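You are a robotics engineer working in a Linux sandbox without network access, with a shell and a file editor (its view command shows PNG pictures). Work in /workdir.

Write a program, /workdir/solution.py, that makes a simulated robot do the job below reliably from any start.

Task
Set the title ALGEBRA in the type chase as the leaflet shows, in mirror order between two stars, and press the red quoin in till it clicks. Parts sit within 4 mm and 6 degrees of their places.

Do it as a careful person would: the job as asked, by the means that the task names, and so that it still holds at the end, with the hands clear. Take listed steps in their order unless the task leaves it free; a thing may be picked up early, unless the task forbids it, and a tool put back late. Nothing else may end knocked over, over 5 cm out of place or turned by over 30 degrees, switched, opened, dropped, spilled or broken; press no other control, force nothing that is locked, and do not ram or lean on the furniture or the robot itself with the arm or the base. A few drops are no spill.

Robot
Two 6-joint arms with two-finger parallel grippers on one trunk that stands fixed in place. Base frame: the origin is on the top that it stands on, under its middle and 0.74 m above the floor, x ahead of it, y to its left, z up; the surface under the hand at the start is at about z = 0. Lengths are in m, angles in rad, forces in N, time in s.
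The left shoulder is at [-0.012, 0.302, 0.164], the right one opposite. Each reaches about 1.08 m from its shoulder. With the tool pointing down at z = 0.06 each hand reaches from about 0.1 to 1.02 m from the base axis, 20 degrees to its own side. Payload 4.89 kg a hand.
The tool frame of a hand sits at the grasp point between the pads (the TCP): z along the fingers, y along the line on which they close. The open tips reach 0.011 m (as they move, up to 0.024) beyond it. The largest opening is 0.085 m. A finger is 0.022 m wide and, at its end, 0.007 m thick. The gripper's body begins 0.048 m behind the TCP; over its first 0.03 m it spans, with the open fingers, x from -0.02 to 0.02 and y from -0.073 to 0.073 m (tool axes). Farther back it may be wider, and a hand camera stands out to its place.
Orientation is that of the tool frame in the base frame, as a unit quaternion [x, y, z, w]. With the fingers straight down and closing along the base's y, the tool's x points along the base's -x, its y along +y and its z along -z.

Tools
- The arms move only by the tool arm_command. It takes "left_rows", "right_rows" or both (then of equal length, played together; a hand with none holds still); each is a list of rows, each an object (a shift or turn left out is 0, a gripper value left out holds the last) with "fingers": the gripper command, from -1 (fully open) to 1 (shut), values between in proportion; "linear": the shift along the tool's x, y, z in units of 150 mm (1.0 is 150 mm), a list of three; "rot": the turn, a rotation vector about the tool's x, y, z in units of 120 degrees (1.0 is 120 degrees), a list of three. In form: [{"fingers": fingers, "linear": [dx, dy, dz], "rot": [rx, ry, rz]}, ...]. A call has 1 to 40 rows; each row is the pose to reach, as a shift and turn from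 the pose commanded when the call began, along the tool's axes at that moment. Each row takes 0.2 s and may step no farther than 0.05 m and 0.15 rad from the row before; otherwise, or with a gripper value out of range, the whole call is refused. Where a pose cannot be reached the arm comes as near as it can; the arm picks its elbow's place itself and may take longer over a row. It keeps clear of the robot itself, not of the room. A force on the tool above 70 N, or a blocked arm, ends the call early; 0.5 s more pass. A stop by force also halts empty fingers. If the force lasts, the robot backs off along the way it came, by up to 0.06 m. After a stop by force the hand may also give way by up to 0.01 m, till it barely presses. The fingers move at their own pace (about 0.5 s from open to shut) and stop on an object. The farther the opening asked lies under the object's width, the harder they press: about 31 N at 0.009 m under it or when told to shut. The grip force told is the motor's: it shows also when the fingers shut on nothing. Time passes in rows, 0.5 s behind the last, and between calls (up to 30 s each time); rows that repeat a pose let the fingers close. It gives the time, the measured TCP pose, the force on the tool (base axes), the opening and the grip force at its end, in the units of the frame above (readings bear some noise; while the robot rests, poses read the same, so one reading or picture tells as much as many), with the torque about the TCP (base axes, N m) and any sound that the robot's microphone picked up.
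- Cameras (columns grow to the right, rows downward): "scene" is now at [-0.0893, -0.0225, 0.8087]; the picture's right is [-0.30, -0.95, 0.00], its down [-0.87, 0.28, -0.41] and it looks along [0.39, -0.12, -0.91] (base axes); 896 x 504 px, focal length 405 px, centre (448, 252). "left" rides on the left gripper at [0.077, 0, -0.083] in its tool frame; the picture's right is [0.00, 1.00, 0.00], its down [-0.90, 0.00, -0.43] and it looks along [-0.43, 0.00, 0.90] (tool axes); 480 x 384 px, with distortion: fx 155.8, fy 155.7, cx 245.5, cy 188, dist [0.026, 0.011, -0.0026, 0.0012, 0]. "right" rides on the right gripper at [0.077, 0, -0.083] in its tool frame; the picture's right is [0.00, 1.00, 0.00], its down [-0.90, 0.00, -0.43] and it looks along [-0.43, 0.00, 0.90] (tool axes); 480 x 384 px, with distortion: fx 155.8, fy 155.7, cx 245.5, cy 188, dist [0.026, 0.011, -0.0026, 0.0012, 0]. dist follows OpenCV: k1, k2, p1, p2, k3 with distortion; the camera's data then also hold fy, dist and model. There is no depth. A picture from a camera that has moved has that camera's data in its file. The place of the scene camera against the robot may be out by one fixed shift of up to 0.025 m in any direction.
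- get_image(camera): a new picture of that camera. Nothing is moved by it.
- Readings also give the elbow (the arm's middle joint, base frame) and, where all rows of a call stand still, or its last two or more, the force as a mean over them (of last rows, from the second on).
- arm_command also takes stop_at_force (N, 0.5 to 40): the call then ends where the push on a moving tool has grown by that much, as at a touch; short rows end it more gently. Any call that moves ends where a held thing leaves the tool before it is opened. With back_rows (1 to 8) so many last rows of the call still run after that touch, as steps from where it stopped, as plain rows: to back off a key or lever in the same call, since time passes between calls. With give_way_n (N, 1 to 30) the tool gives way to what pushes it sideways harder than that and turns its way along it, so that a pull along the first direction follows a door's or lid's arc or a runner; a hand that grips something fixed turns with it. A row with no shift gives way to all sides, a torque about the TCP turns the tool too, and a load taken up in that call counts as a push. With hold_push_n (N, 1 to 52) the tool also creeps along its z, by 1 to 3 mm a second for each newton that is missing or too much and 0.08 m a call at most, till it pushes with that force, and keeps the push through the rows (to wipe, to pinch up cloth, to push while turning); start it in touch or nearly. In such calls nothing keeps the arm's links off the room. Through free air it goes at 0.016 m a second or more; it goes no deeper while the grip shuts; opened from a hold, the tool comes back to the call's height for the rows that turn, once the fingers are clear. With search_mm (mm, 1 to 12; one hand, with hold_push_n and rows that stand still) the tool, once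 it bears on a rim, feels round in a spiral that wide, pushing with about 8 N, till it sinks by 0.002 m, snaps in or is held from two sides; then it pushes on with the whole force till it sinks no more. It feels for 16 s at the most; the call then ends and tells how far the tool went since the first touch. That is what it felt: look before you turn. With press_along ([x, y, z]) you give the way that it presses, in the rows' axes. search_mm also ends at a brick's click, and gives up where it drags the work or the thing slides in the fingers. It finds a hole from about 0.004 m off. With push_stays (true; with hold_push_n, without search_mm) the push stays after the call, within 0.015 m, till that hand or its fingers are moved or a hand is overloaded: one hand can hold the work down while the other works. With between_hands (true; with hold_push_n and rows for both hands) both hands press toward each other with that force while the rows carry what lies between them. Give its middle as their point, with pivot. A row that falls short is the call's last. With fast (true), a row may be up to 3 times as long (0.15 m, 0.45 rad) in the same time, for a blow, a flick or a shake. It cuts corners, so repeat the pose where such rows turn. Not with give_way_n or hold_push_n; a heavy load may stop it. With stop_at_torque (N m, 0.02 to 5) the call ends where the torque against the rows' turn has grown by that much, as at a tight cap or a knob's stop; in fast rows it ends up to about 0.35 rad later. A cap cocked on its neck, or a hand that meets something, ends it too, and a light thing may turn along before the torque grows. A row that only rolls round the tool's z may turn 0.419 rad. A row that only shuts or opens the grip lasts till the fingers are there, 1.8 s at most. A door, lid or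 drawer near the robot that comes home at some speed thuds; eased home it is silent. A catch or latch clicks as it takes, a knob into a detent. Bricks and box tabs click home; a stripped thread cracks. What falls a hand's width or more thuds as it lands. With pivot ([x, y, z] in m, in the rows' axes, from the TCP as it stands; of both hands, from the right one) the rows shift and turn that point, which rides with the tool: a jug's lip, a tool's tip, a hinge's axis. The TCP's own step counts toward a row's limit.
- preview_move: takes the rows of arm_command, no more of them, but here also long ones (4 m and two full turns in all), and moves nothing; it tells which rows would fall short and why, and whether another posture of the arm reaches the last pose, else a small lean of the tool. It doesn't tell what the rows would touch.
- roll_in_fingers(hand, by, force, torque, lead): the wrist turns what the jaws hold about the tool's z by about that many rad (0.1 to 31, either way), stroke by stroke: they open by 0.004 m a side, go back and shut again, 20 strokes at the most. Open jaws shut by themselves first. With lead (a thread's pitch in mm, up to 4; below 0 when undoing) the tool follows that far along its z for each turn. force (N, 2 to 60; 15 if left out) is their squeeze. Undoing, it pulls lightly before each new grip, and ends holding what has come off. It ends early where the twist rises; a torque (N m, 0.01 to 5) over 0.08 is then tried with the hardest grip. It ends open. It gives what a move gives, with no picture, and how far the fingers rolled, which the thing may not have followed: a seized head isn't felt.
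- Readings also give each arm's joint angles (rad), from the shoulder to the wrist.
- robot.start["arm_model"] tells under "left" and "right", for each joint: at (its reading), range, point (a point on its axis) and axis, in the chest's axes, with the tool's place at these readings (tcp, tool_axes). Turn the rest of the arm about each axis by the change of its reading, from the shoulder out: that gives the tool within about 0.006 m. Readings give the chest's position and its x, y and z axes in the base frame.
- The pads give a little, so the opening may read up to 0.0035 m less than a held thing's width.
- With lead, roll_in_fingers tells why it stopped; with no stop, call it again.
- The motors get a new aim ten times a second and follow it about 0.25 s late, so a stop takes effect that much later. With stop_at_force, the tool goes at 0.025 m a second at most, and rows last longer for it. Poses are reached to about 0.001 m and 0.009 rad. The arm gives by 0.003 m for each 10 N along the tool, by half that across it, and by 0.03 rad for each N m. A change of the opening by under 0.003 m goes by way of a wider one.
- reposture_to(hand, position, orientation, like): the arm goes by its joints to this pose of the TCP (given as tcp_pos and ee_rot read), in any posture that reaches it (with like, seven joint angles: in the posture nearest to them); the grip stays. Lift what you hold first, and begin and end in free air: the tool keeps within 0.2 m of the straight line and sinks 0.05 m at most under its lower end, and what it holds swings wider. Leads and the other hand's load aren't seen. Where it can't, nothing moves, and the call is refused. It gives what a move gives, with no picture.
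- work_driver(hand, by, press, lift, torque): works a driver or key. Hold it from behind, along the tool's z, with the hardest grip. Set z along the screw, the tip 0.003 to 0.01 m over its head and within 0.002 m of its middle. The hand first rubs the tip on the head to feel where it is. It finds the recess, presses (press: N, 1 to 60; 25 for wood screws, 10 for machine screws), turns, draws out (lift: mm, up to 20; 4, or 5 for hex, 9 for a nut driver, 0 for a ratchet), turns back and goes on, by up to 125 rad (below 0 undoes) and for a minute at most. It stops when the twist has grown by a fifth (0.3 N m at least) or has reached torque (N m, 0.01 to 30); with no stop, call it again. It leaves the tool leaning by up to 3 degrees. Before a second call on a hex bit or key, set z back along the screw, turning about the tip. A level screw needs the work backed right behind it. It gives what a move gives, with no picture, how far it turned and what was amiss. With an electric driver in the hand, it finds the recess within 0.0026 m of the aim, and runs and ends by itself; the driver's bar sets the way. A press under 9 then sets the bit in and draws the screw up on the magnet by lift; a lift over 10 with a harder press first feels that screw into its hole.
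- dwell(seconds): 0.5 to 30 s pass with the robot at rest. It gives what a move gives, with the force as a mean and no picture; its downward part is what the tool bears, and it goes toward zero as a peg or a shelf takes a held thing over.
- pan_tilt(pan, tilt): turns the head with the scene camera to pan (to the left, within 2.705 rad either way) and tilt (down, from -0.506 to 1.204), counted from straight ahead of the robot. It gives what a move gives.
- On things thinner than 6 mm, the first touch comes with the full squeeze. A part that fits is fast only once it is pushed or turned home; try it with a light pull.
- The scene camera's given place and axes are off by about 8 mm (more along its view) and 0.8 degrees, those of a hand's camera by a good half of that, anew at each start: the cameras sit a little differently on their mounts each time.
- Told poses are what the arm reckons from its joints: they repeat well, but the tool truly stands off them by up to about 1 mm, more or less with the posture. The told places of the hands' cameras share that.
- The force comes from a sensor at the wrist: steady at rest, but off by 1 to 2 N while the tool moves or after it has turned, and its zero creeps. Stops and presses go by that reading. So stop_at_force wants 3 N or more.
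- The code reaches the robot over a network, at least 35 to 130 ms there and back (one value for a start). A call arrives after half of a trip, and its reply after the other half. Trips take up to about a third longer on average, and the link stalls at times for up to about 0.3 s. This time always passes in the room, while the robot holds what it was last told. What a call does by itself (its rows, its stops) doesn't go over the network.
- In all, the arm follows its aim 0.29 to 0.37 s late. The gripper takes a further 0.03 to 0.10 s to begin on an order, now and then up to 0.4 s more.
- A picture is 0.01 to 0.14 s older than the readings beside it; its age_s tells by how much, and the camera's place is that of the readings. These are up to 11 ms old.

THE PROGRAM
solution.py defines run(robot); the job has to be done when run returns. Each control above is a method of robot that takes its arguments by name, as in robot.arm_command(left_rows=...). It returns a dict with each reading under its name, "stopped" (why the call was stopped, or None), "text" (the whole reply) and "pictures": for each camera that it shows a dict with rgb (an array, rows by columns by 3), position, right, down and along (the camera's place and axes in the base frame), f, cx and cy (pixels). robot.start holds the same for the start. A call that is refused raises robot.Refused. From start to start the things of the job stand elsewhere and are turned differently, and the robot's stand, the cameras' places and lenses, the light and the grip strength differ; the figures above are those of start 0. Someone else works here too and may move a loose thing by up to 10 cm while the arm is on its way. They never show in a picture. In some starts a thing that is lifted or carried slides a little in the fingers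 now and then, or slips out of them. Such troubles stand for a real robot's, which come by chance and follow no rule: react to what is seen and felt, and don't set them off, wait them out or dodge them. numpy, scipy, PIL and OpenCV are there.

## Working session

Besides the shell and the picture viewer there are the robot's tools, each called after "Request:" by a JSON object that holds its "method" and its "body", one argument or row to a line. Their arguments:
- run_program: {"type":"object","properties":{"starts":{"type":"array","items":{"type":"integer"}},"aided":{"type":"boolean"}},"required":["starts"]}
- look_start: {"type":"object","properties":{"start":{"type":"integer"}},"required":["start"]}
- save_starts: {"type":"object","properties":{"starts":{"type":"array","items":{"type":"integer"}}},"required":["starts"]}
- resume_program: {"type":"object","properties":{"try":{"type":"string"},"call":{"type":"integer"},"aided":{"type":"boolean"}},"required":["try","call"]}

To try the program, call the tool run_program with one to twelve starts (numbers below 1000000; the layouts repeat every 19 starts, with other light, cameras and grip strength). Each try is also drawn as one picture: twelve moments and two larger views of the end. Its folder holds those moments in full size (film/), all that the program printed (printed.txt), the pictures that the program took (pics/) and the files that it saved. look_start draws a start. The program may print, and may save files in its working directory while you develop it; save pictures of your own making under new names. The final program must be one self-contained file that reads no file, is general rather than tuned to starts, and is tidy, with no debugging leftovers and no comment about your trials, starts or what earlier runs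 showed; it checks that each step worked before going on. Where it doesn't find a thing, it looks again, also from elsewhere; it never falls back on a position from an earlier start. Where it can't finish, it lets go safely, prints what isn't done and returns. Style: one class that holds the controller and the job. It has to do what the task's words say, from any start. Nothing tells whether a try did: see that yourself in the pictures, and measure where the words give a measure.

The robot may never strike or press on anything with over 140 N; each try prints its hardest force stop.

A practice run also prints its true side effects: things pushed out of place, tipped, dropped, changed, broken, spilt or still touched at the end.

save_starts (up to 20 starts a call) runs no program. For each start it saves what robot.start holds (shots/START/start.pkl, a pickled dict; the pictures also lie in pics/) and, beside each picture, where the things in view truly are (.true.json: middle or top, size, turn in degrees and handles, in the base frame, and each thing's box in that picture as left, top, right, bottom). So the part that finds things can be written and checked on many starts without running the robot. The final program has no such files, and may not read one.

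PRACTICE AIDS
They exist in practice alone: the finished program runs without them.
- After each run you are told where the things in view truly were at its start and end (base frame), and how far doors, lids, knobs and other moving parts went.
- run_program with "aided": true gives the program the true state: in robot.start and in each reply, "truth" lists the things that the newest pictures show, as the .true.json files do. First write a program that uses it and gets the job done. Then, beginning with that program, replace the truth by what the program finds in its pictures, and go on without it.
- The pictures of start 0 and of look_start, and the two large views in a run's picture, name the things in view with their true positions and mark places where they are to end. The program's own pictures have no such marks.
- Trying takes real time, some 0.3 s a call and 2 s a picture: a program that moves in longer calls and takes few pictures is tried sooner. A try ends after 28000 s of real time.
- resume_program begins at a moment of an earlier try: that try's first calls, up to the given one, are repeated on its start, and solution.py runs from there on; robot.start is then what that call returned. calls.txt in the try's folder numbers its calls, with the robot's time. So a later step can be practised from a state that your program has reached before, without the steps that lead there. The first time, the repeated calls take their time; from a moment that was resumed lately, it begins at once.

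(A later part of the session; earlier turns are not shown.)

```bash
cd /workdir; ls; wc -l core.py; sed -n 1,420p core.py
```

```text
avg.pkl
box.pkl
cal.pkl
core.py
core_v1.py
core_v2.py
data.py
dev.py
ds.py
e1.py
e2.py
e3.py
e4.py
e5.py
ed.py
ev.sh
fake.py
feat.pkl
geo.py
gl.pkl
lib_ex.py
mk.sh
mkds.py
mont.py
nt.sh
o1
o2
o3
o4
per.py
pics
pv.py
r.pkl
rp.py
runs
shots
solution.py
start0
stress.py
t1.py
t10.py
t11.py
t12.py
t13.py
t14.py
t15.py
t16.py
t17.py
t18.py
t19.py
t2.py
t20.py
t21.py
t22.py
t23.py
t3.py
t30.py
t31.py
t32.py
t33.py
t34.py
t35.py
t36.py
t37.py
t38.py
t4.py
t5.py
t6.py
t7.py
t8.py
t9.py
v
1348 core.py
"""Set ALGEBRA between two stars in the type chase and press the quoin home.

Lengths are in mm and angles in rad. A pose is (position, rotation matrix) and a frame is
(x, y, angle). In the frames of the board and the chase, u runs to the robot's right and v away
from it. A part is a box on a level surface; an upright sort has x along its width and y towards
the top of its letter, and a lying one whose face has been found has x out of that face.
"""
from copy import deepcopy
from functools import cache
from itertools import islice, product
from types import SimpleNamespace

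import cv2
import numpy as np
from numpy.lib.stride_tricks import sliding_window_view
from scipy.ndimage import map_coordinates
from scipy.optimize import least_squares
from scipy.spatial.transform import Rotation

STAR, QUOIN = "*", "Q"
LINE = "*ARBEGLA*Q"  # from the robot's left to its right, as on the leaflet
SPARES = "FP"
BODY, SORT_HEIGHT, QUOIN_HEIGHT, QUOIN_STEM = 21.1, 23.0, 34.0, 18.0
WIDTH = {STAR: 12.4, "A": 18.0, "R": 17.0, "B": 16.4, "E": 15.5, "G": 19.2, "L": 14.3,
         "F": 14.0, "P": 15.0, QUOIN: 13.9}
# Shapes: three sizes, and at which end (1 or -1) of the longest the quoin has its red head.
FALLEN_SHAPES = [(23, BODY, 13, 0), (23, BODY, 16, 0), (23, BODY, 19, 0), (23, 13, BODY, 0),
                 (23, 17, BODY, 0), (BODY, 13, 23, 0), (BODY, 17, 23, 0)]
QUOIN_SHAPES = [(WIDTH[QUOIN], BODY, QUOIN_HEIGHT, 1), (BODY, WIDTH[QUOIN], QUOIN_HEIGHT, -1),
                (QUOIN_HEIGHT, BODY, WIDTH[QUOIN], 1), (QUOIN_HEIGHT, WIDTH[QUOIN], BODY, 1)]
# The mirrored letters as they show on the faces: outlines and holes in tenths of a mm.
GLYPHS = {
    STAR: ["0,53 10,24 37,37 24,10 53,0 24,-10 37,-37 10,-24 0,-53 -10,-24 -37,-37 -24,-10 -53,0 "
           "-24,10 -37,37 -10,24"],
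    "A": ["-18,85 -64,-58 -79,-73 -79,-85 -14,-85 -12,-74 -24,-62 -14,-31 34,-31 46,-62 32,-72 "
          "33,-85 79,-85 79,-73 66,-62 18,85", "10,40 29,-10 -8,-10"],
    "R": ["73,85 -8,85 -32,77 -46,65 -52,48 -52,23 -30,-15 -56,-62 -73,-73 -73,-84 -26,-84 12,-17 "
          "22,-19 22,-62 6,-72 6,-84 73,-84 73,-74 58,-63 58,64 73,74",
          "22,66 22,5 -4,7 -16,30 -12,55 4,66"],
    "B": ["70,85 -22,85 -44,76 -59,58 -60,34 -46,8 -64,-8 -72,-32 -68,-54 -48,-79 -20,-86 71,-86 "
          "71,-74 54,-63 54,63 70,74", "14,-6 14,-66 -16,-64 -28,-50 -26,-18 -12,-6",
          "13,66 13,14 -8,18 -18,34 -16,56 -2,66"],
    "E": ["-57,85 -57,39 -43,41 -34,65 10,65 10,14 -14,12 -26,28 -37,28 -37,-26 -26,-26 -16,-10 "
          "10,-10 10,-66 -42,-64 -52,-35 -67,-35 -63,-85 67,-85 67,-74 50,-62 50,62 67,74 67,85"],
    "G": ["-64,76 -64,34 -51,34 -40,61 4,66 20,60 36,38 40,-14 28,-50 14,-62 -26,-65 -28,-26 "
          "-11,-17 -11,-6 -85,-6 -85,-16 -70,-30 -68,-72 -38,-84 16,-86 40,-78 64,-62 84,-26 86,8 "
          "80,36 62,62 40,78 8,86 -26,84"],
    "L": ["-7,85 -7,74 10,63 10,-66 -37,-64 -49,-32 -64,-32 -60,-85 63,-85 63,-75 46,-61 46,62 "
          "63,74 63,85"],
    "F": ["-61,85 -61,38 -47,40 -38,65 6,65 6,8 -14,6 -26,24 -37,24 -37,-33 -25,-33 -13,-16 6,-16 "
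          "6,-62 -15,-74 -15,-85 62,-85 62,-74 45,-61 45,62 62,74 62,85"],
    "P": ["64,85 -15,85 -48,73 -63,48 -64,22 -58,4 -34,-17 8,-22 8,-64 -14,-72 -14,-84 63,-84 "
          "63,-74 47,-61 47,63 64,74", "8,66 8,-1 -15,3 -24,29 -20,55 -4,66"],
}

# Rectangles (u from, u to, v from, v to) of the chase and the board, and heights over the table.
CHASE, SLOT = (-101.5, 101.5, -39.7, 39.7), (-79.6, 79.6, -10.9, 10.9)
LABEL, RED_MARK = (-45.4, 45.4, -33.8, -20.1), (83.7, 96.4, -11.4, 11.4)
BOARD, TRAYS = (-340, 340, -150, 150), [(-315, -135, -82, 62), (135, 315, -82, 62)]
LEAFLET, WORK_AREA = (-330, 330, 163, 400), (-450, 450, -200, 158)
ROOM = (-685, 750, -600, 385)  # the arms stay within it, clear of the walls
BOARD_Z, TRAY_Z, RIM_Z, SLOT_Z, CHASE_Z = 12, 16, 22, 20, 30
CLEAR_Z = 62  # nothing on the board reaches this high

SIDE = {"left": 1, "right": -1}
SHOULDER_Z, UPPER_ARM, FOREARM, WRIST_LINK, ARM_OFFSET = 164, 425, 392, 100, 134
TIP, FINGER_WIDTH, WRIST = 24, 22, 242  # WRIST is how far the wrist lies behind the TCP
CAMERA = np.array([77.0, 0.0, -83.0])
OPEN, SHUT, GRIP_DEPTH = 35, 0, 10.5
HOVER = 44  # the hand takes a last look at a part from this far behind its grip
# Grips (turn, lean, shift, spare) from which a lying part can be set down with its x up.
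UPENDING_GRIPS = [(turn, lean, 2.5, spare) for spare in (7, 4)
                  for turn, lean in ((2, -0.6), (2, -0.7), (0, 0.95))]
DOWN = np.diag([-1.0, 1.0, -1.0])
UP = np.array([0.0, 0.0, 1.0])

FACE_STEP, FACE_HALF, FACE_TURNS = 0.8, 16, np.arange(30) * np.pi / 15
CORNERS = np.array(list(product((-1, 1), repeat=3)))
EDGES = np.array([(i, j) for i in range(8) for j in range(i) if CORNERS[i] @ CORNERS[j] == 1])
NORMALS = np.vstack([np.eye(3), -np.eye(3)])
EDGE_FACES = (CORNERS[EDGES].mean(1) @ NORMALS.T > 0.9).astype(int)
FACE_MIDDLES = (NORMALS @ CORNERS.T > 0) / 4


def wrap(angle, period=2 * np.pi):
    return (angle + period / 2) % period - period / 2


def rotation(vector):
    return Rotation.from_rotvec(vector).as_matrix()


def yawed(angle):
    return rotation([0, 0, angle])


def pitched(angle):
    return rotation([0, angle, 0])


def heading(angle):
    return np.array([np.cos(angle), np.sin(angle), 0.0])


def level(angle):
    """The two axes of a level plane that is turned by the angle."""
    return yawed(angle).T[:2]


def grid(rows, columns):
    return np.stack(np.meshgrid(rows, columns, indexing="ij"), -1)


def at_height(xy, z):
    return np.concatenate([xy, np.full(xy.shape[:-1] + (1,), float(z))], -1)


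def to_world(frame, uv, z):
    return at_height(np.asarray(uv) @ yawed(frame[2])[:2, :2].T + frame[:2], z)


def to_frame(frame, points):
    return (points[..., :2] - frame[:2]) @ yawed(frame[2])[:2, :2]


def inside(uv, rectangle, margin=0):
    u0, u1, v0, v1 = rectangle
    u, v = uv[..., 0], uv[..., 1]
    return (u > u0 - margin) & (u < u1 + margin) & (v > v0 - margin) & (v < v1 + margin)


def blur(image, sigma):
    return cv2.GaussianBlur(image, (0, 0), sigma)


def project(view, points):
    """The pixels at which points show in a view."""
    q = (points - view.position) @ view.axes.T
    x, y = np.moveaxis(q[..., :2] / np.maximum(q[..., 2:], 1e-3), -1, 0)
    k1, k2, p1, p2, k3 = view.distortion
    r = np.minimum(x * x + y * y, 5)
    gain = 1 + r * (k1 + r * (k2 + r * k3))
    bent = [x * gain + 2 * p1 * x * y + p2 * (r + 2 * x * x),
            y * gain + 2 * p2 * x * y + p1 * (r + 2 * y * y)]
    return np.stack(bent, -1) * view.focal + view.centre


def sample(image, pixels, order=1):
    return map_coordinates(image, [pixels[..., 1], pixels[..., 0]], order=order, mode="nearest")


def sample_colours(image, pixels):
    flat = pixels.reshape(len(pixels), -1, 2).astype(np.float32)
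    colours = cv2.remap(image, flat, None, cv2.INTER_LINEAR, borderMode=cv2.BORDER_REPLICATE)
    return colours.reshape(*pixels.shape[:-1], 3)


def shade(view):
    return np.log(view.rgb[..., :2].mean(-1, dtype=float) + 25)


def remounted(view, mount):
    """The view with its camera shifted and turned on its mount."""
    return SimpleNamespace(**{**vars(view), "position": view.position + mount[:3] @ view.axes,
                              "axes": rotation(mount[3:]).T @ view.axes})


def visible(view, points):
    """Which points lie in the picture and are not hidden by the camera's own fingers."""
    pixels = project(view, points)
    seen = ((pixels > 3) & (pixels < 2 * view.centre - 12)).all(-1)
    seen &= (points - view.position) @ view.axes[2] > 0
    if view.tool is None:
        return seen
    tcp, axes = view.tool
    eye, rays = (view.position - tcp) @ axes, (points - view.position) @ axes
    share = (eye[0] - FINGER_WIDTH / 2 - 2) / np.maximum(-rays[..., 0], 1e-6)
    y, z = np.moveaxis(eye[1:] + share[..., None] * rays[..., 1:], -1, 0)
    between = (abs(y) < view.gap / 2 - 3) & (z > -20)
    return seen & ((share > 1) | (z > view.reach + 3) | between)


def without_shading(values, basis, noise=0.0):
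    values = values - basis @ (basis.T @ values)
    return values / np.sqrt(values @ values + len(values) * noise ** 2)


def face_model(kind):
    """Turned templates of a face for searching, and a fine one for fitting."""
    image = np.zeros((401, 401), np.float32)
    outlines = [np.array([p.split(",") for p in line.split()], np.int32) for line in GLYPHS[kind]]
    cv2.fillPoly(image, [outline + 200 for outline in outlines], 1)
    half = (WIDTH[kind] / 2 - 0.8, BODY / 2 - 1.0)
    steps = np.arange(-FACE_HALF, FACE_HALF + 1) * FACE_STEP
    xy = np.array([grid(steps, steps).reshape(-1, 2) @ yawed(a)[:2, :2] for a in FACE_TURNS])
    masks = (abs(xy) < half).all(-1).astype(np.float32)
    turned = sample(blur(image, 7), 10 * xy + 200)
    turned = masks * (turned - (turned * masks).sum(1, keepdims=True) / masks.sum(1, keepdims=True))
    turned /= np.linalg.norm(turned, axis=1, keepdims=True)
    xy = grid(*[np.arange(-18, 19) * 0.6] * 2).reshape(-1, 2)
    xy = xy[(abs(xy) < half).all(-1)]
    powers = [xy[:, 0] ** i * xy[:, 1] ** j for i in range(3) for j in range(3 - i)]
    basis = np.linalg.qr(np.array(powers).T)[0]
    fine = without_shading(sample(blur(image, 5.5), 10 * xy + 200), basis)
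    return SimpleNamespace(turned=turned.T, masks=masks.T, xy=xy, basis=basis, fine=fine)


def box_scores(view, image, base, boxes):
    """How well boxes (x, y, yaw, lift over the base, shape) fit the edges in the image.

    The image holds the colour sought, the brightness and the hue. Of the quoin only the head
    counts, which has no face towards the stem.
    """
    cos, sin, size, lift = np.cos(boxes[:, 2:3]), np.sin(boxes[:, 2:3]), boxes[:, 4:7], abs(boxes[:, 3])
    offset = (size == QUOIN_HEIGHT) * boxes[:, 7:] * QUOIN_STEM / 2
    middle, half = np.c_[boxes[:, :2], base + lift + size[:, 2] / 2], size / 2 - abs(offset)
    x, y, z = np.moveaxis(CORNERS * half[:, None] + offset[:, None], -1, 0)
    corners = project(view, middle[:, None] + np.stack([cos * x - sin * y, sin * x + cos * y, z], -1))
    x, y, z = np.hsplit(view.position - middle, 3)
    eye = np.c_[cos * x + sin * y, cos * y - sin * x, z] - offset
    facing = (eye @ NORMALS.T > np.tile(half, 2)) & (offset @ NORMALS.T >= 0)
    faces_seen, on_top = facing @ EDGE_FACES.T, facing[:, 2:3] * EDGE_FACES[:, 2]
    start, end = corners[:, EDGES[:, 0]], corners[:, EDGES[:, 1]]
    length = np.linalg.norm(end - start, axis=-1) + 1e-6
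    middles = FACE_MIDDLES @ corners
    inner = np.where(on_top[..., None], middles[:, 2:3], (EDGE_FACES * facing[:, None]) @ middles)
    out = (end - start)[..., ::-1] * [1, -1] / length[..., None]
    out *= np.sign((out * (start - inner) + 1e-6).sum(-1, keepdims=True))
    on = start[:, :, None] + (end - start)[:, :, None] * np.linspace(0.1, 0.9, 5)[:, None]
    step = sample_colours(image, on - out[:, :, None]) - sample_colours(image, on + out[:, :, None])
    colour, brightness, hue = np.moveaxis(np.tanh(step).mean(2), -1, 0)
    outline = faces_seen == 1
    gain = colour * (0.4 * outline + 0.5 * on_top) + 0.2 * (abs(brightness) + abs(hue)) * (faces_seen > 0)
    return (length * gain).sum(1) / (length * outline).sum(1).mean() - 0.006 * lift


def fit_box(views, xy, shapes, base, reach):
    """The brass or red part near xy that fits the views best, with its score in each of them."""
    red, images = shapes[0][3] != 0, []
    for view in views:
        r, g, b = np.moveaxis(blur(view.rgb, 0.7), -1, 0)
        colour = np.maximum(r - 1.45 * g, 0) / (r + 60) if red else (1.5 * g - 0.5 * r - b) / (g + b + 100)
        images.append(np.dstack([colour / 0.08, np.log(r + g + 50) / 0.15, np.log((g + 20) / (r + 20)) / 0.05]))

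    def scores(boxes):
        return np.array([box_scores(view, image, base, boxes) for view, image in zip(views, images)])

    shifts = np.arange(-reach, reach + 0.1, 2.0)
    boxes = np.array([(xy[0] + x, xy[1] + y, turn * np.pi / 12, 0, *shape)
                      for x, y, turn, shape in product(shifts, shifts, range(12 + 12 * red), shapes)])
    random = np.random.default_rng(0)
    for spread in (1, 1, 0.5, 0.25, 0.12):
        boxes = np.repeat(boxes[np.argsort(-scores(boxes).sum(0))[:12]], 40, 0)
        boxes[1:, :4] += random.normal(size=(len(boxes) - 1, 4)) * [1, 1, 0.12, 2] * spread
    final = scores(boxes)
    best = final.sum(0).argmax()
    box = boxes[best]
    return final[:, best], make_part(QUOIN if red else None, box[:3], box[4:7], base + abs(box[3]), box[7])


def match_plan(picture_at, plan, half, around, reach, turns, step):
    """The frame in which a plan (rectangles with their tones) best fits a picture from above."""
    uv = grid(np.arange(-half[0], half[0] + 1, step), np.arange(-half[1], half[1] + 1, step))
    drawing = np.zeros(uv.shape[:2], np.float32)
    for rectangle, tone in plan:
        drawing[inside(uv, rectangle)] = tone
    uv = grid(*[np.arange(-h - reach, h + reach + 1, step) for h in half])
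    best = (-1, None)
    for turn in turns:
        frame = np.r_[around[:2], turn]
        picture = picture_at(to_world(frame, uv, 0)[..., :2]).astype(np.float32)
        _, score, _, (j, i) = cv2.minMaxLoc(cv2.matchTemplate(picture, drawing, cv2.TM_CCOEFF_NORMED))
        if score > best[0]:
            best = (score, np.r_[to_world(frame, np.array([i, j]) * step - reach, 0)[:2], turn])
    return best


def chase_edges(view, frame, reach):
    """Rays to the edges of the chase's top, label and red mark, with the u or v they should hit."""
    r, g, _ = np.moveaxis(np.log(blur(view.rgb, 0.5) + 40), -1, 0)
    eye, offsets, rows = to_frame(frame, view.position), np.arange(-reach, reach + 0.01, 0.1), []
    for shape, (rectangle, image) in enumerate(((CHASE, -r - g), (LABEL, r + g), (RED_MARK, 2 * (r - g)))):
        for side, place in enumerate(rectangle):
            axis, out = side // 2, side % 2 * 2 - 1
            if rectangle is CHASE and out * (eye[axis] - place) > 0:
                continue
            low, high = rectangle[2 - 2 * axis:4 - 2 * axis]
            uv = grid(np.linspace(low + 2, high - 2, max(5, int((high - low) / 4))), place + out * offsets)
            points = to_world(frame, uv if axis else uv[..., ::-1], CHASE_Z)
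            profile = sample(image, project(view, points), order=3)
            drop = profile[:, :-8] - profile[:, 8:]
            best = drop.argmax(1)
            good = (best > 0) & (best < drop.shape[1] - 1) & (drop.max(1) > 0.16)
            for i in np.flatnonzero(good & visible(view, points).all(1)):
                ray = view.axes @ (points[i, best[i] + 4] - view.position)
                rows.append([*ray, axis, place, out, shape])
    return np.array(rows).reshape(-1, 7)


def edge_errors(view, edges, frame, swell):
    """How far the edges miss the chase in this frame; blur swells each shape a little."""
    rays = edges[:, :3] @ view.axes
    uv = to_frame(frame, view.position + rays * (CHASE_Z - view.position[2]) / rays[:, 2:])
    across = np.where(edges[:, 3] > 0, uv[:, 1], uv[:, 0])
    return across - edges[:, 4] - edges[:, 5] * swell[edges[:, 6].astype(int)]


@cache
def hand_spheres(gap):
    """The hand as spheres (x, y, z, radius) in its tool frame."""
    fingers = [(x, side * (gap / 2 + y), z, 0) for x, y, z, side in
               product(np.linspace(-11, 11, 5), (0, 3.5, 7), (TIP, 12, 0, -12), (-1, 1))]
    knuckles = [(x, side * (gap / 2 + y), z, 12) for x, (y, z), side in
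                product((-8, 8), ((8, -26), (16, -42)), (-1, 1))]
    palm = [(0, y, -68, 22) for y in (-52, -26, 0, 26, 52)]
    wrist = [(0, 0, -120, 45), (0, 0, -170, 45), (0, 0, -WRIST, 65)]
    return np.array(fingers + knuckles + palm + wrist + [(*CAMERA, 20), (50, 0, -95, 18)])


def backed(pose, by):
    """The pose drawn back along the fingers."""
    return pose[0] - by * pose[1][:, 2], pose[1]


def make_part(kind, frame, size, base, head=0):
    """A part as first seen: a sort's kind is known only if it stands upright."""
    upright = head > 0 and size[2] == QUOIN_HEIGHT if kind == QUOIN else kind is not None
    return SimpleNamespace(kind=kind, frame=np.array(frame, float), size=np.array(size, float), base=base,
                           head=head, upright=upright, faced=kind == QUOIN, views=[])


def shows_face(part):
    return part.upright and part.kind != QUOIN


def middle_of(part):
    return np.r_[part.frame[:2], part.base + part.size[2] / 2]


def distance(part, xy):
    return np.linalg.norm(part.frame[:2] - xy)


def top_of(part):
    return np.r_[part.frame[:2], part.base + part.size[2]]


class Typesetter:
    def __init__(self, robot):
        self.robot, self.state = robot, robot.start
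        chest = 1000 * np.array(robot.start["chest position"])
        self.base = {hand: (chest + 1000 * np.array(robot.start["arm_model"][hand]["point"][0]))[:2]
                     for hand in SIDE}
        self.hand = "left"  # the hand at work; the other one is parked
        self.mount = {hand: np.zeros(6) for hand in SIDE}
        self.white = {}
        self.faces = {kind: face_model(kind) for kind in GLYPHS}
        self.chase = self.board = self.load = None
        self.loose, self.seated, self.blanks = [], [], []
        self.setbacks = 0  # since the line last grew; each one varies the next attempt
        self.random = np.random.default_rng(0)
        self.homes = {}  # the spare sorts as they were first seen
        self.clicked = self.dropped = False

    def note(self, *words):
        pass

    # ---- The arms and the room

    def pose(self, hand=None):
        hand = hand or self.hand
        return (1000 * np.array(self.state[hand + "_tcp_pos"]),
                Rotation.from_quat(self.state[hand + "_ee_rot"]).as_matrix())

    def gap(self):
        return 1000 * self.state[self.hand + "_finger_gap"]

    def arm_plane(self, hand, wrist):
        """The bearing of the plane in which the arm bends, and the wrist's reach along it."""
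        x, y = wrist[:2] - self.base[hand]
        reach = np.sqrt(max(x * x + y * y - ARM_OFFSET ** 2, 1))
        return np.arctan2(y, x) + SIDE[hand] * np.arctan2(ARM_OFFSET, reach), reach

    def posture(self, hand, pose):
        """The wrist's position, and the pitch, tilt and roll of its three joints."""
        wrist = pose[0] - WRIST * pose[1][:, 2]
        turn = yawed(-self.arm_plane(hand, wrist)[0]) @ pose[1] @ DOWN
        return np.r_[wrist, Rotation.from_matrix(turn).as_euler("YXZ")]

    def pose_of(self, hand, posture):
        turn = Rotation.from_euler("YXZ", posture[3:]).as_matrix()
        axes = yawed(self.arm_plane(hand, posture)[0]) @ turn @ DOWN
        return posture[:3] + WRIST * axes[:, 2], axes

    def spheres(self, hand, pose):
        """The middles and radii of spheres round the elbow (two), the wrist (three) and the hand."""
        posture = self.posture(hand, pose)
        bearing, reach = self.arm_plane(hand, posture)
        joint = np.array([reach, 0, posture[2] - SHOULDER_Z]) - WRIST_LINK * pitched(posture[3])[:, 0]
        span = np.linalg.norm(joint)
        cosine = (UPPER_ARM ** 2 + span ** 2 - FOREARM ** 2) / (2 * UPPER_ARM * span)
        elbow = pitched(-np.arccos(np.clip(cosine, -1, 1))) @ joint * UPPER_ARM / span
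        inward = np.array([0, -SIDE[hand] * ARM_OFFSET, 0])
        arm = np.array([elbow, elbow + inward, (elbow + 2 * joint) / 3, joint, joint + inward])
        arm = arm @ yawed(bearing).T + np.r_[self.base[hand], SHOULDER_Z]
        tool = hand_spheres(OPEN)
        return np.vstack([arm, pose[0] + tool[:, :3] @ pose[1].T]), np.r_[70, 70, 45, 54, 54, tool[:, 3]]

    def is_cramped(self, hand, pose, margin):
        """Whether the arm is folded so far that the hand nears its shoulder or the elbow a wall."""
        points, radii = self.spheres(hand, pose)
        bearing = self.arm_plane(hand, self.posture(hand, pose))[0]
        x, y, z = ((points[3:] - np.r_[self.base[hand], SHOULDER_Z]) @ yawed(bearing)).T
        shoulder = np.linalg.norm([x, y + SIDE[hand] * np.clip(-SIDE[hand] * y, 0, 143), z], axis=0)
        column = np.linalg.norm([x, y, np.maximum(z - 23, 0)], axis=0)
        if (np.minimum(shoulder, column) - radii[3:]).min() < 81 + margin:
            return True
        return self.board is not None and not inside(to_frame(self.board, points[:2]), ROOM, -70 - margin).all()

    def suits_arm(self, hand, pose):
```

```bash
cd /workdir; sed -n 420,900p core.py
```

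```text
    def suits_arm(self, hand, pose):
        """Whether the arm can take this pose within its joints' ranges, clear of itself and the room."""
        posture = self.posture(hand, pose)
        other = self.base["right" if hand == "left" else "left"]
        if not (150 < self.arm_plane(hand, posture)[1] < 820 and abs(posture[5]) < 2.9
                and min(np.linalg.norm(point[:2] - other) for point in (pose[0], posture)) > 270):
            return False
        points, radii = (values[2:5] for values in self.spheres(hand, pose))
        return (inside(to_frame(self.board, np.vstack([points, posture[:3]])), ROOM, -65).all()
                and (points[:, 2] - radii > np.maximum(self.surface(points, radii), CLEAR_Z)).all()
                and not self.is_cramped(hand, pose, 10))

    def surface(self, points, margin=0):
        """The height of the table, board, trays, leaflet and chase within margin of the points."""
        z = np.zeros(points.shape[:-1])
        if self.board is not None:
            uv = to_frame(self.board, points)
            z = np.where(inside(uv, BOARD, margin), BOARD_Z, z)
            for tray in TRAYS:
                z = np.where(inside(uv, tray, margin), RIM_Z, z)
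                z = np.where(inside(uv, tray, -5 - margin), TRAY_Z, z)
            slope = np.minimum(15 + 2 * (uv[..., 1] + margin - LEAFLET[2]), 275)
            z = np.where(inside(uv, LEAFLET, margin), slope, z)
        if self.chase is not None:
            uv = to_frame(self.chase, points)
            z = np.where(inside(uv, CHASE, margin), np.maximum(z, CHASE_Z), z)
            z = np.where(inside(uv, SLOT, -margin), SLOT_Z, z)
        return z

    def skyline(self, points, margin, but=None):
        """Like surface, with the parts that stand on it."""
        z = self.surface(points, margin)
        for part in self.loose + self.seated:
            if part is not but:
                x, y = part.size[:2] / 2
                near = inside(to_frame(part.frame, points), (-x, x, -y, y), margin)
                z = np.where(near, np.maximum(z, top_of(part)[2]), z)
        return z

    def headroom(self, pose, gap, but=None, margin=2.5):
        """How far the hand could sink from this pose before it meets something."""
        spheres = hand_spheres(round(gap))
        points, radii = pose[0] + spheres[:, :3] @ pose[1].T, spheres[:, 3]
        return (points[:, 2] - radii - self.skyline(points, radii + margin, but)).min()

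    def lifted(self, pose):
        """The pose, raised till the arm, the hand and its load pass over everything."""
        points, radii = self.spheres(self.hand, pose)
        if self.load:
            corners = self.load.middle + CORNERS * self.load.part.size / 2 @ self.load.axes.T
            points, radii = np.vstack([points, pose[0] + corners @ pose[1].T]), np.r_[radii, np.zeros(8)]
        floor = np.maximum(self.surface(points, radii + 5), CLEAR_Z)
        return pose[0] + max(0, (floor + radii - points[:, 2]).max()) * UP, pose[1]

    def cleared(self, pose, margin):
        """The lifted pose, moved out from the arm's base as far as is needed."""
        pose = self.lifted(pose)
        for _ in range(25):
            if not self.is_cramped(self.hand, pose, margin):
                break
            pose = pose[0] + 8 * heading(self.arm_plane(self.hand, self.posture(self.hand, pose))[0]), pose[1]
        return self.lifted(pose)

    # ---- Moving

    def between(self, start, end, step, turn):
        """Poses after start up to end; the hand turns the way round that the wrist can follow."""
        a, b = (self.posture(self.hand, pose) for pose in (start, end))
        count = 1 + int(np.linalg.norm((b - a)[3:]))
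        while True:
            poses = [self.pose_of(self.hand, posture) for posture in np.linspace(a, b, count + 1)]
            excess = max(max(np.linalg.norm(p[0] - q[0]) / step, np.linalg.norm(p[1] - q[1]) / 1.41 / turn)
                         for p, q in zip(poses, poses[1:]))
            if excess <= 1:
                return poses[1:]
            count = int(count * excess) + 1

    def way_to(self, goal):
        """Up, across without folding the arm too far, and down to the goal."""
        start = self.pose()
        first, last = self.cleared(start, 8), self.cleared(goal, 8)
        way = [first] * 2 if np.linalg.norm(first[0] - start[0]) > 5 else []
        way += [self.cleared(pose, 25) for pose in self.between(first, last, 85, 0.36)[:-1]] + [last]
        return way + [last, goal] * bool(np.linalg.norm(last[0] - goal[0]) > 0)

    @staticmethod
    def rows(start, poses):
        """Rows that lead from start through as many of the poses as one call can take."""
        rows = []
        for position, axes in poses[:40]:
            turn = Rotation.from_matrix(start[1].T @ axes).as_rotvec()
            if np.linalg.norm(turn) > 2.75:
                break
            rows.append({"linear": list((position - start[0]) @ start[1] / 150),
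                         "rot": list(turn / np.radians(120))})
        return rows

    def command(self, rows, **options):
        """Play the rows. False if the hand was stopped or fell short."""
        self.state = self.robot.arm_command(**{self.hand + "_rows": rows}, **options)
        text = self.state["text"]
        if self.load and self.load.part.kind == QUOIN and "snap" in text:
            self.clicked = True
        if self.load and (self.gap() < self.load.width / 2 or "left the tool" in text):
            self.note("LOST", self.load.part.kind, self.pose()[0], self.gap())
            self.load, self.dropped = None, True
        if not options and (self.state["stopped"] or "out of reach" in text):  #dev
            self.note("STOPPED", (self.state["stopped"] or text[max(0,text.find('out of reach')-40):])[:150])
        return not self.state["stopped"] and "out of reach" not in text

    def follow(self, way, gap=None, step=48, **options):
        """Move through the poses. False if the hand was stopped or fell short."""
        poses = [self.pose()]
        for goal in way:
            poses += self.between(poses[-1], goal, step, 0.13)
        poses += poses[-1:] * 2
        while len(poses) > 1:
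            rows = self.rows(poses[0], poses[1:])
            if gap is not None:
                rows[0]["fingers"] = 1 - 2 * gap / 85
            if not self.command(rows, **options):
                return False
            poses = poses[len(rows):]
        return True

    def set_fingers(self, gap):
        self.command([{"fingers": 1 - 2 * gap / 85}])

    def rise(self, by):
        position, axes = self.pose()
        return self.follow([(position + by * UP, axes)], step=20)

    def withdraw(self):
        """Lift the hand a little and draw it back along its fingers."""
        position, axes = self.pose()
        raised = (position + 8 * UP, axes)
        self.follow([raised, backed(raised, 36)], step=18)

    def lower(self, pose, force):
        """Move gently towards the pose till something is touched. True if nothing was."""
        return self.follow([pose], step=5, stop_at_force=force)

    def travel(self, goal):
        return self.follow(self.way_to(goal), gap=None if self.load else OPEN)

    def can_reach(self, first, *then):
        rows = self.rows(self.pose(), self.way_to(first) + list(then))
        text = self.robot.preview_move(**{self.hand + "_rows": rows})["text"]
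        if "short" in text:  #dev
            self.note("preview", self.hand, self.posture(self.hand, first), text[:130])
        return "short" not in text

    def park(self):
        goal = (np.array([450, 450 * SIDE[self.hand], 350]), DOWN)
        return self.travel(goal) or (self.rise(60) and self.travel(goal))

    def use(self, hand):
        if hand != self.hand:
            self.park()
            self.hand = hand

    def hands_for(self, y):
        """Both hands, the better one for work this far to the left first."""
        return sorted(SIDE, key=lambda hand: -SIDE[hand] * y - 100 * (hand == self.hand))

    # ---- Seeing

    def look(self, camera=None):
        camera = camera or self.hand
        picture = self.robot.get_image(camera=camera)["pictures"][camera]
        rgb = picture["rgb"].astype(np.float32)
        white = self.white.get(camera, np.percentile(rgb, 90, axis=(0, 1)))
        view = SimpleNamespace(
            rgb=rgb * np.float32(200 / white), white=white, position=1000 * np.array(picture["position"]),
            axes=np.array([picture["right"], picture["down"], picture["along"]]),
            focal=np.array([picture["f"], picture.get("fy", picture["f"])]),
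            centre=np.array([picture["cx"], picture["cy"]]), distortion=picture.get("dist", [0] * 5),
            tool=self.pose(camera) if camera in SIDE else None,
            gap=0 if self.load else self.gap(), reach=TIP + 24 * bool(self.load))
        return remounted(view, self.mount.get(camera, np.zeros(6)))

    def look_at(self, target, bearings, out=60, up=125):
        """A view of the target from one of the bearings, or None if no hand can get there."""
        leans = [np.zeros(3)] + [lean * heading(k * np.pi / 4) for lean in (0.35, 0.7) for k in range(8)]
        tools = [(rotation(lean) @ yawed(k * np.pi / 8) @ DOWN, np.linalg.norm(lean))
                 for lean in leans for k in range(16)]
        options = []
        for bearing, (tool, lean) in product(bearings, tools):
            offset = out * heading(bearing) + up * UP
            x, y, z = -offset @ tool
            if -0.25 * z < -x < 0.45 * z and abs(y) < 0.9 * z:
                options += [((target + scale * offset - tool @ CAMERA, tool), 200 * lean + 900 * scale)
                            for scale in (1, 1.25, 1.55)]
        for hand in self.hands_for(target[1]):
            position, axes = self.pose(hand)
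            options.sort(key=lambda o: o[1] + np.linalg.norm(o[0][0] - position) / 2
                         + 30 * np.linalg.norm(o[0][1] - axes))
            poses = (pose for pose, _ in options if self.hand_is_high(pose) and self.suits_arm(hand, pose))
            for pose in islice(poses, 10):
                self.use(hand)
                if self.can_reach(pose) and self.travel(pose):
                    return self.look()
        return None

    def hand_is_high(self, pose):
        """Whether the open hand is clear of the leaflet and of any part, known or not."""
        tips = pose[0][2] + TIP * pose[1][2, 2] - abs(pose[1][2, :2]) @ (FINGER_WIDTH / 2, OPEN / 2 + 7)
        return tips > CLEAR_Z and self.headroom(pose, OPEN) > 10

    def read_face(self, views, origin, plane, reach, kinds=GLYPHS, period=None):
        """The face that best fits the plane near the origin: its score, kind, middle and turn.

        With a period, only turns near its multiples are tried.
        """
        shades = [shade(view) for view in views]
        counts, side = (np.ones(2) * reach / FACE_STEP).astype(int), 2 * FACE_HALF + 1
        patch = grid(*[np.arange(-count - FACE_HALF, count + FACE_HALF + 1) * FACE_STEP for count in counts])
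        shifts = patch[FACE_HALF:-FACE_HALF, FACE_HALF:-FACE_HALF].reshape(-1, 2)
        windows = []
        for view, image in zip(views, shades):
            values = sample(image, project(view, origin + patch @ plane)).astype(np.float32)
            windows.append(sliding_window_view(values - values.mean(), (side, side)).reshape(-1, side * side))
        turns = np.flatnonzero(abs(wrap(FACE_TURNS, period or 0.1)) < 0.22)
        guesses = []
        for kind in kinds:
            face, area = self.faces[kind], self.faces[kind].masks.sum(0)
            scores = sum(w @ face.turned / np.sqrt(abs(w * w @ face.masks - (w @ face.masks) ** 2 / area)
                                                   + 0.003 * area) for w in windows)
            for turn in turns[np.argsort(-scores.max(0)[turns])[:4]]:
                at = scores[:, turn].argmax()
                guesses.append((scores[at, turn], kind, (*shifts[at], FACE_TURNS[turn])))

        def fit(kind, guess):
            face, play = self.faces[kind], np.array([1.5, 1.5, 0.2])

            def errors(frame):
                points = origin + to_world(frame, face.xy, 0)[:, :2] @ plane
                return np.concatenate([
                    without_shading(sample(image, project(view, points)), face.basis, 0.07) - face.fine
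                    for view, image in zip(views, shades)])

            result = least_squares(errors, guess, bounds=(guess - play, guess + play), x_scale=play,
                                   ftol=1e-3, max_nfev=12)
            score = 1 + result.fun @ np.tile(face.fine, len(views)) / len(views)
            return SimpleNamespace(score=score, kind=kind, frame=result.x, turn=result.x[2],
                                   middle=origin + result.x[:2] @ plane)

        fits = [fit(kind, guess) for _, kind, guess in sorted(guesses, reverse=True)[:12]]
        best = max(fits, key=lambda found: found.score)
        if best.kind == STAR and period is None:
            fits += [fit(STAR, best.frame + [0, 0, eighth * np.pi / 4]) for eighth in (1, 2, 3)]
        return max(fits, key=lambda found: found.score)

    def match_chase(self, view, around, reach, turns, step):
        return match_plan(lambda xy: sample(view.rgb[..., 0], project(view, at_height(xy, CHASE_Z))),
                          [(CHASE, -1), (LABEL, 0)], (124, 62), around, reach, turns, step)

    def find_chase(self):
        """Find the chase roughly with the head camera; for now the board is taken to lie round it."""
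        self.park()
        for pan in (0, 0.3, -0.3):
            self.state = self.robot.pan_tilt(pan=pan, tilt=1.15)
            score, frame = self.match_chase(self.look("scene"), (300, 0), 240,
                                            np.radians(np.arange(-180, 1, 3)), 2)
            self.note("find chase", score, frame)
            if score > 0.5:
                self.chase, self.board = frame, np.r_[to_world(frame, (0, 20), 0)[:2], frame[2]]
                return True
        return False

    def fit_chase(self, views, edges, free_mount):
        """Fit the chase's frame, and the camera's mount too if asked, to its edges in the views."""
        start = np.r_[self.chase, np.zeros(9)]
        scale = np.r_[1, 1, 0.005, 1, 1, 1, 1, 1, 1, 0.005, 0.005, 0.005]
        weight = np.r_[0.02, 0.02, 0.2, 1, 1, 1, np.full(6, 0.01 if free_mount else 100)]
        x = start
        for reach in (4, 2.5, 1.5):
            edges = edges or [chase_edges(remounted(view, x[6:]), x[:3], reach) for view in views]

            def errors(x):
                misses = [edge_errors(remounted(view, x[6:]), found, x[:3], x[3:6])
                          for view, found in zip(views, edges)]
                return np.concatenate(misses + [(x - start) / scale * weight])

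            result = least_squares(errors, x, x_scale=scale, loss="cauchy", f_scale=reach / 6)
            x, edges = result.x, None
        return x, int((abs(result.fun[:-12]) < 0.4).sum()), len(result.fun) - 12

    def calibrate(self):
        """Find how the working hand's camera sits on its mount, from views all round the chase."""
        side, views = SIDE[self.hand], []
        self.mount[self.hand] = np.zeros(6)
        for u, v, z, yaw, tilt in ((0, 40, 170, 0, 0), (0, 65, 90, 0, 0), (60 * side, 60, 95, -0.7 * side, 0.35),
                                   (35, 0, 90, -np.pi / 2, 0), (-35, 0, 90, -np.pi / 2, 0),
                                   (0, 30, 95, 0, -0.45), (-35, 0, 90, np.pi / 2, 0), (35, 0, 90, np.pi / 2, 0)):
            pose = (to_world(self.chase, (u, v), z),
                    yawed(self.chase[2] + np.pi / 2 + yaw) @ pitched(tilt) @ DOWN)
            if self.suits_arm(self.hand, pose) and self.travel(self.lifted(pose)):
                views.append(self.look())
        if len(views) < 5:
            return False
        turns = self.chase[2] + np.radians(np.arange(-4, 5))
        frames = [self.match_chase(view, self.chase, 40, turns, 1)[1] for view in views]
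        self.chase = np.median(frames, 0)
        x, good, count = self.fit_chase(views, [chase_edges(*pair, 4) for pair in zip(views, frames)], True)
        self.note("calibrate", self.hand, x[:3], x[6:9], good, count)
        if good < max(200, 0.7 * count):
            return False
        self.chase, self.mount[self.hand] = x[:3], x[6:]
        self.white[self.hand] = np.median([view.white for view in views], 0)
        return True

    def track_chase(self, view):
        """Correct the chase's frame from one close view. False if it is no longer there."""
        x, good, count = self.fit_chase([view], None, False)
        self.note("track", self.hand, (x[:3] - self.chase) * [1, 1, 57.3], x[3:6], good, count)
        if good < max(6, 0.5 * count):
            return False
        self.move_chase(x[:3])
        return True

    def move_chase(self, frame):
        for part in self.seated:
            part.frame = np.r_[to_world(frame, to_frame(self.chase, part.frame), 0)[:2], frame[2]]
        self.chase = frame

    def overview(self):
        """Views of the whole work area from above."""
        shift, views = (0, 30, -30)[self.setbacks % 3], []
        for hand in self.hands_for(0):
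            self.use(hand)
            for u, v in ((50, 130), (150, 0), (250, 60), (340, 120)):
                position = to_world(self.board, (-SIDE[hand] * (u + shift), v - shift), 200)
                for tilt in (0, 0.3, 0.55):
                    pose = self.lifted((position, pitched(tilt) @ DOWN))
                    if self.suits_arm(hand, pose) and self.can_reach(pose) and self.travel(pose):
                        views.append(self.look())
                        break
        return views

    def fused(self, views, points, measure):
        """The median over the views of what measure makes of their pictures of these points."""
        layers = []
        for view in views:
            rgb = sample_colours(view.rgb, project(view, points))
            good = visible(view, points) & (np.linalg.norm(points - view.position, axis=-1) < 420)
            layers.append(np.ma.array(measure(rgb), mask=~good))
        return np.ma.median(np.ma.array(layers), 0).filled(0).astype(np.float32)

    def mosaic(self, views, z, measure):
        """A picture from above of the plane at this height, as a function of x and y."""
        xy = grid(np.arange(-100, 700, 2.0), np.arange(-600, 600, 2.0))
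        image = self.fused(views, at_height(xy, z), measure)
        image[image == 0] = np.median(image)
        return lambda points: sample(image, (points - xy[0, 0])[..., ::-1] / 2)

    def find_board(self, views):
        picture = self.mosaic(views, BOARD_Z, lambda rgb: rgb[..., 2] / (rgb[..., 0] + 20))
        score, frame = match_plan(picture, [(BOARD, 1)] + [(tray, 0) for tray in TRAYS], (360, 162),
                                  self.board, 120, self.board[2] + np.radians(np.arange(-6, 6.1, 0.25)), 1.5)
        self.note("board", score, frame)
        if score > 0.5:
            self.board = frame
        return score > 0.5

    def refind_chase(self, views):
        """Follow the chase if it has been moved."""
        picture = self.mosaic(views, CHASE_Z, lambda rgb: rgb[..., 0])
        score, frame = match_plan(picture, [(CHASE, -1), (LABEL, 0)], (124, 62), self.chase, 120,
                                  self.chase[2] + np.radians(np.arange(-45, 46)), 1.5)
        self.note("refind", score, (frame - self.chase) * [1, 1, 57.3])
        if score > 0.5 and np.linalg.norm((frame - self.chase) * [1, 1, 100]) > 3:
            self.move_chase(frame)

    def traces(self, views):
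        """Places, and how clearly something small, yellow, red or patterned stands out at each."""
        disc = cv2.getStructuringElement(cv2.MORPH_ELLIPSE, (21, 21))

        def bumps(image):
            return cv2.morphologyEx(blur(image, 0.7), cv2.MORPH_TOPHAT, disc)

        def salience(rgb):
            r, g, b = np.moveaxis(np.log(rgb + 40), -1, 0)
            yellow = bumps(rgb[..., 1] - rgb[..., 2]) / (blur(rgb[..., 1], 5) + 60) + bumps(g - b) / 2
            return blur(yellow + bumps(r - g) + 0.3 * bumps(-b) + 2 * abs(g - blur(g, 1.5)), 2)

        uv = grid(np.arange(-500, 500, 2.0), np.arange(-250, 220, 2.0))
        points = to_world(self.board, uv, 20)
        clarity = self.fused(views, points, salience)
        clarity -= np.maximum(*[cv2.morphologyEx(clarity, cv2.MORPH_OPEN, np.ones(line))
                                for line in ((1, 29), (29, 1))]) * 0.8
        clarity = blur(clarity, 1.5) * inside(uv, WORK_AREA)
        for marks in (LABEL, RED_MARK, (SLOT[0], self.line_end(), *SLOT[2:])):
            masked = inside(to_frame(self.chase, points), marks, 9)
            clarity[masked] = np.minimum(clarity[masked], 0.22 + clarity[masked] / 20)
        for base in self.base.values():
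            clarity *= np.linalg.norm(points[..., :2] - base, axis=-1) > 100
        return points[..., :2], clarity

    def supports(self, xy):
        """The heights on which something near xy may rest."""
        points = xy + grid((-8, 0, 8), (-8, 0, 8))
        heights = {z for z in self.surface(points).ravel() if z != RIM_Z and z <= CHASE_Z}
        if SLOT_Z in heights:
            heights.add(CHASE_Z)
        if any(distance(part, xy) < 12 for part in self.seated):
            heights.add(SLOT_Z + SORT_HEIGHT)
        return list(heights) or [0]

    def is_new(self, part):
        """Whether the part stands out from the surface and takes up no known part's room."""
        return top_of(part)[2] > self.surface(middle_of(part)) + 9 and not any(
            distance(other, part.frame[:2]) < 12 and part.base < top_of(other)[2] - 2
            for other in self.loose + self.seated)

    def identify(self, views, xy):
        """The new part that the views show near xy, or None."""
        bases = self.supports(xy)
        faces = [(self.read_face(views, np.r_[xy, z + SORT_HEIGHT], level(0), 13), z) for z in bases]
        face, z = max(faces, key=lambda pair: pair[0].score)
        self.note("face", xy, face.kind, face.score, face.middle, np.degrees(face.turn))
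        sort = make_part(face.kind, np.r_[face.middle[:2], face.turn], (WIDTH[face.kind], BODY, SORT_HEIGHT), z)
        if face.score > 0.7 and self.is_new(sort):
            return sort
        fits = [fit_box(views, xy, shapes, z, reach)
                for shapes, reach in ((QUOIN_SHAPES, 14), (FALLEN_SHAPES, 10)) for z in bases]
        self.note("boxes", *[f"{s.mean():.2f} {p.size.astype(int)}@{p.base:.0f}" for s, p in fits])
        fits = [(scores.mean(), part) for scores, part in fits if self.is_new(part)]
        return max([(0.5 - 0.01 * self.setbacks, None)] + fits, key=lambda fit: fit[0])[1]

    def inspect(self, xy):
        """Look closely at a place from two sides and list the part that is there."""
        target = np.r_[xy, max(self.supports(xy)) + 15]
        bearings, views = np.arange(8) * np.pi / 4 + 0.3 * self.setbacks, []
        for _ in range(2):
            view = self.look_at(target, bearings)
            if view:
                views.append(view)
                x, y, _ = view.position - target
                bearings = bearings[abs(wrap(bearings - np.arctan2(y, x))) > 1.3]
        part = self.identify(views, xy) if views else None
        if part:
            part.views = views
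            self.loose.append(part)
            if part.upright and part.kind in SPARES and not self.dropped:
                self.homes.setdefault(part.kind, deepcopy(part))
        return part

    def forget(self, part):
        self.loose = [other for other in self.loose if other is not part]

    def survey(self, views):
        """Bring the list of loose parts up to date; while one is missing, faint traces are followed too."""
        places, clarity = self.traces(views)

        def nearness(xy, reach):
            return np.exp(-(np.linalg.norm(places - xy, axis=-1) / reach) ** 4)

        self.loose = [part for part in self.loose if (clarity * nearness(part.frame[:2], 12)).max() > 0.2]
        for xy in self.blanks:
            clarity *= 1 - 0.4 * nearness(xy, 24)
        for part in self.loose:
            clarity *= 1 - nearness(part.frame[:2], 24)
        misses = 0
        while misses < 4 + 2 * self.setbacks:
            if clarity.max() < 0.5 and len(self.loose + self.seated) >= len(LINE + SPARES):
                break
            xy = places.reshape(-1, 2)[clarity.argmax()]
            self.note("trace", xy, clarity.max())
            part = self.inspect(xy)
            clarity *= 1 - nearness(part.frame[:2] if part else xy, 24)
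            if not part:
                self.blanks.append(xy)
                misses += 1

    def find_nick(self, star):
        """Turn the star's frame so that its nick is on the -y side, as on the letters."""
        for _ in range(2):
            for side in (-1, 1):
                view = self.look_at(top_of(star), [star.frame[2] + side * np.pi / 2], 85, 115)
                if view is None:
```

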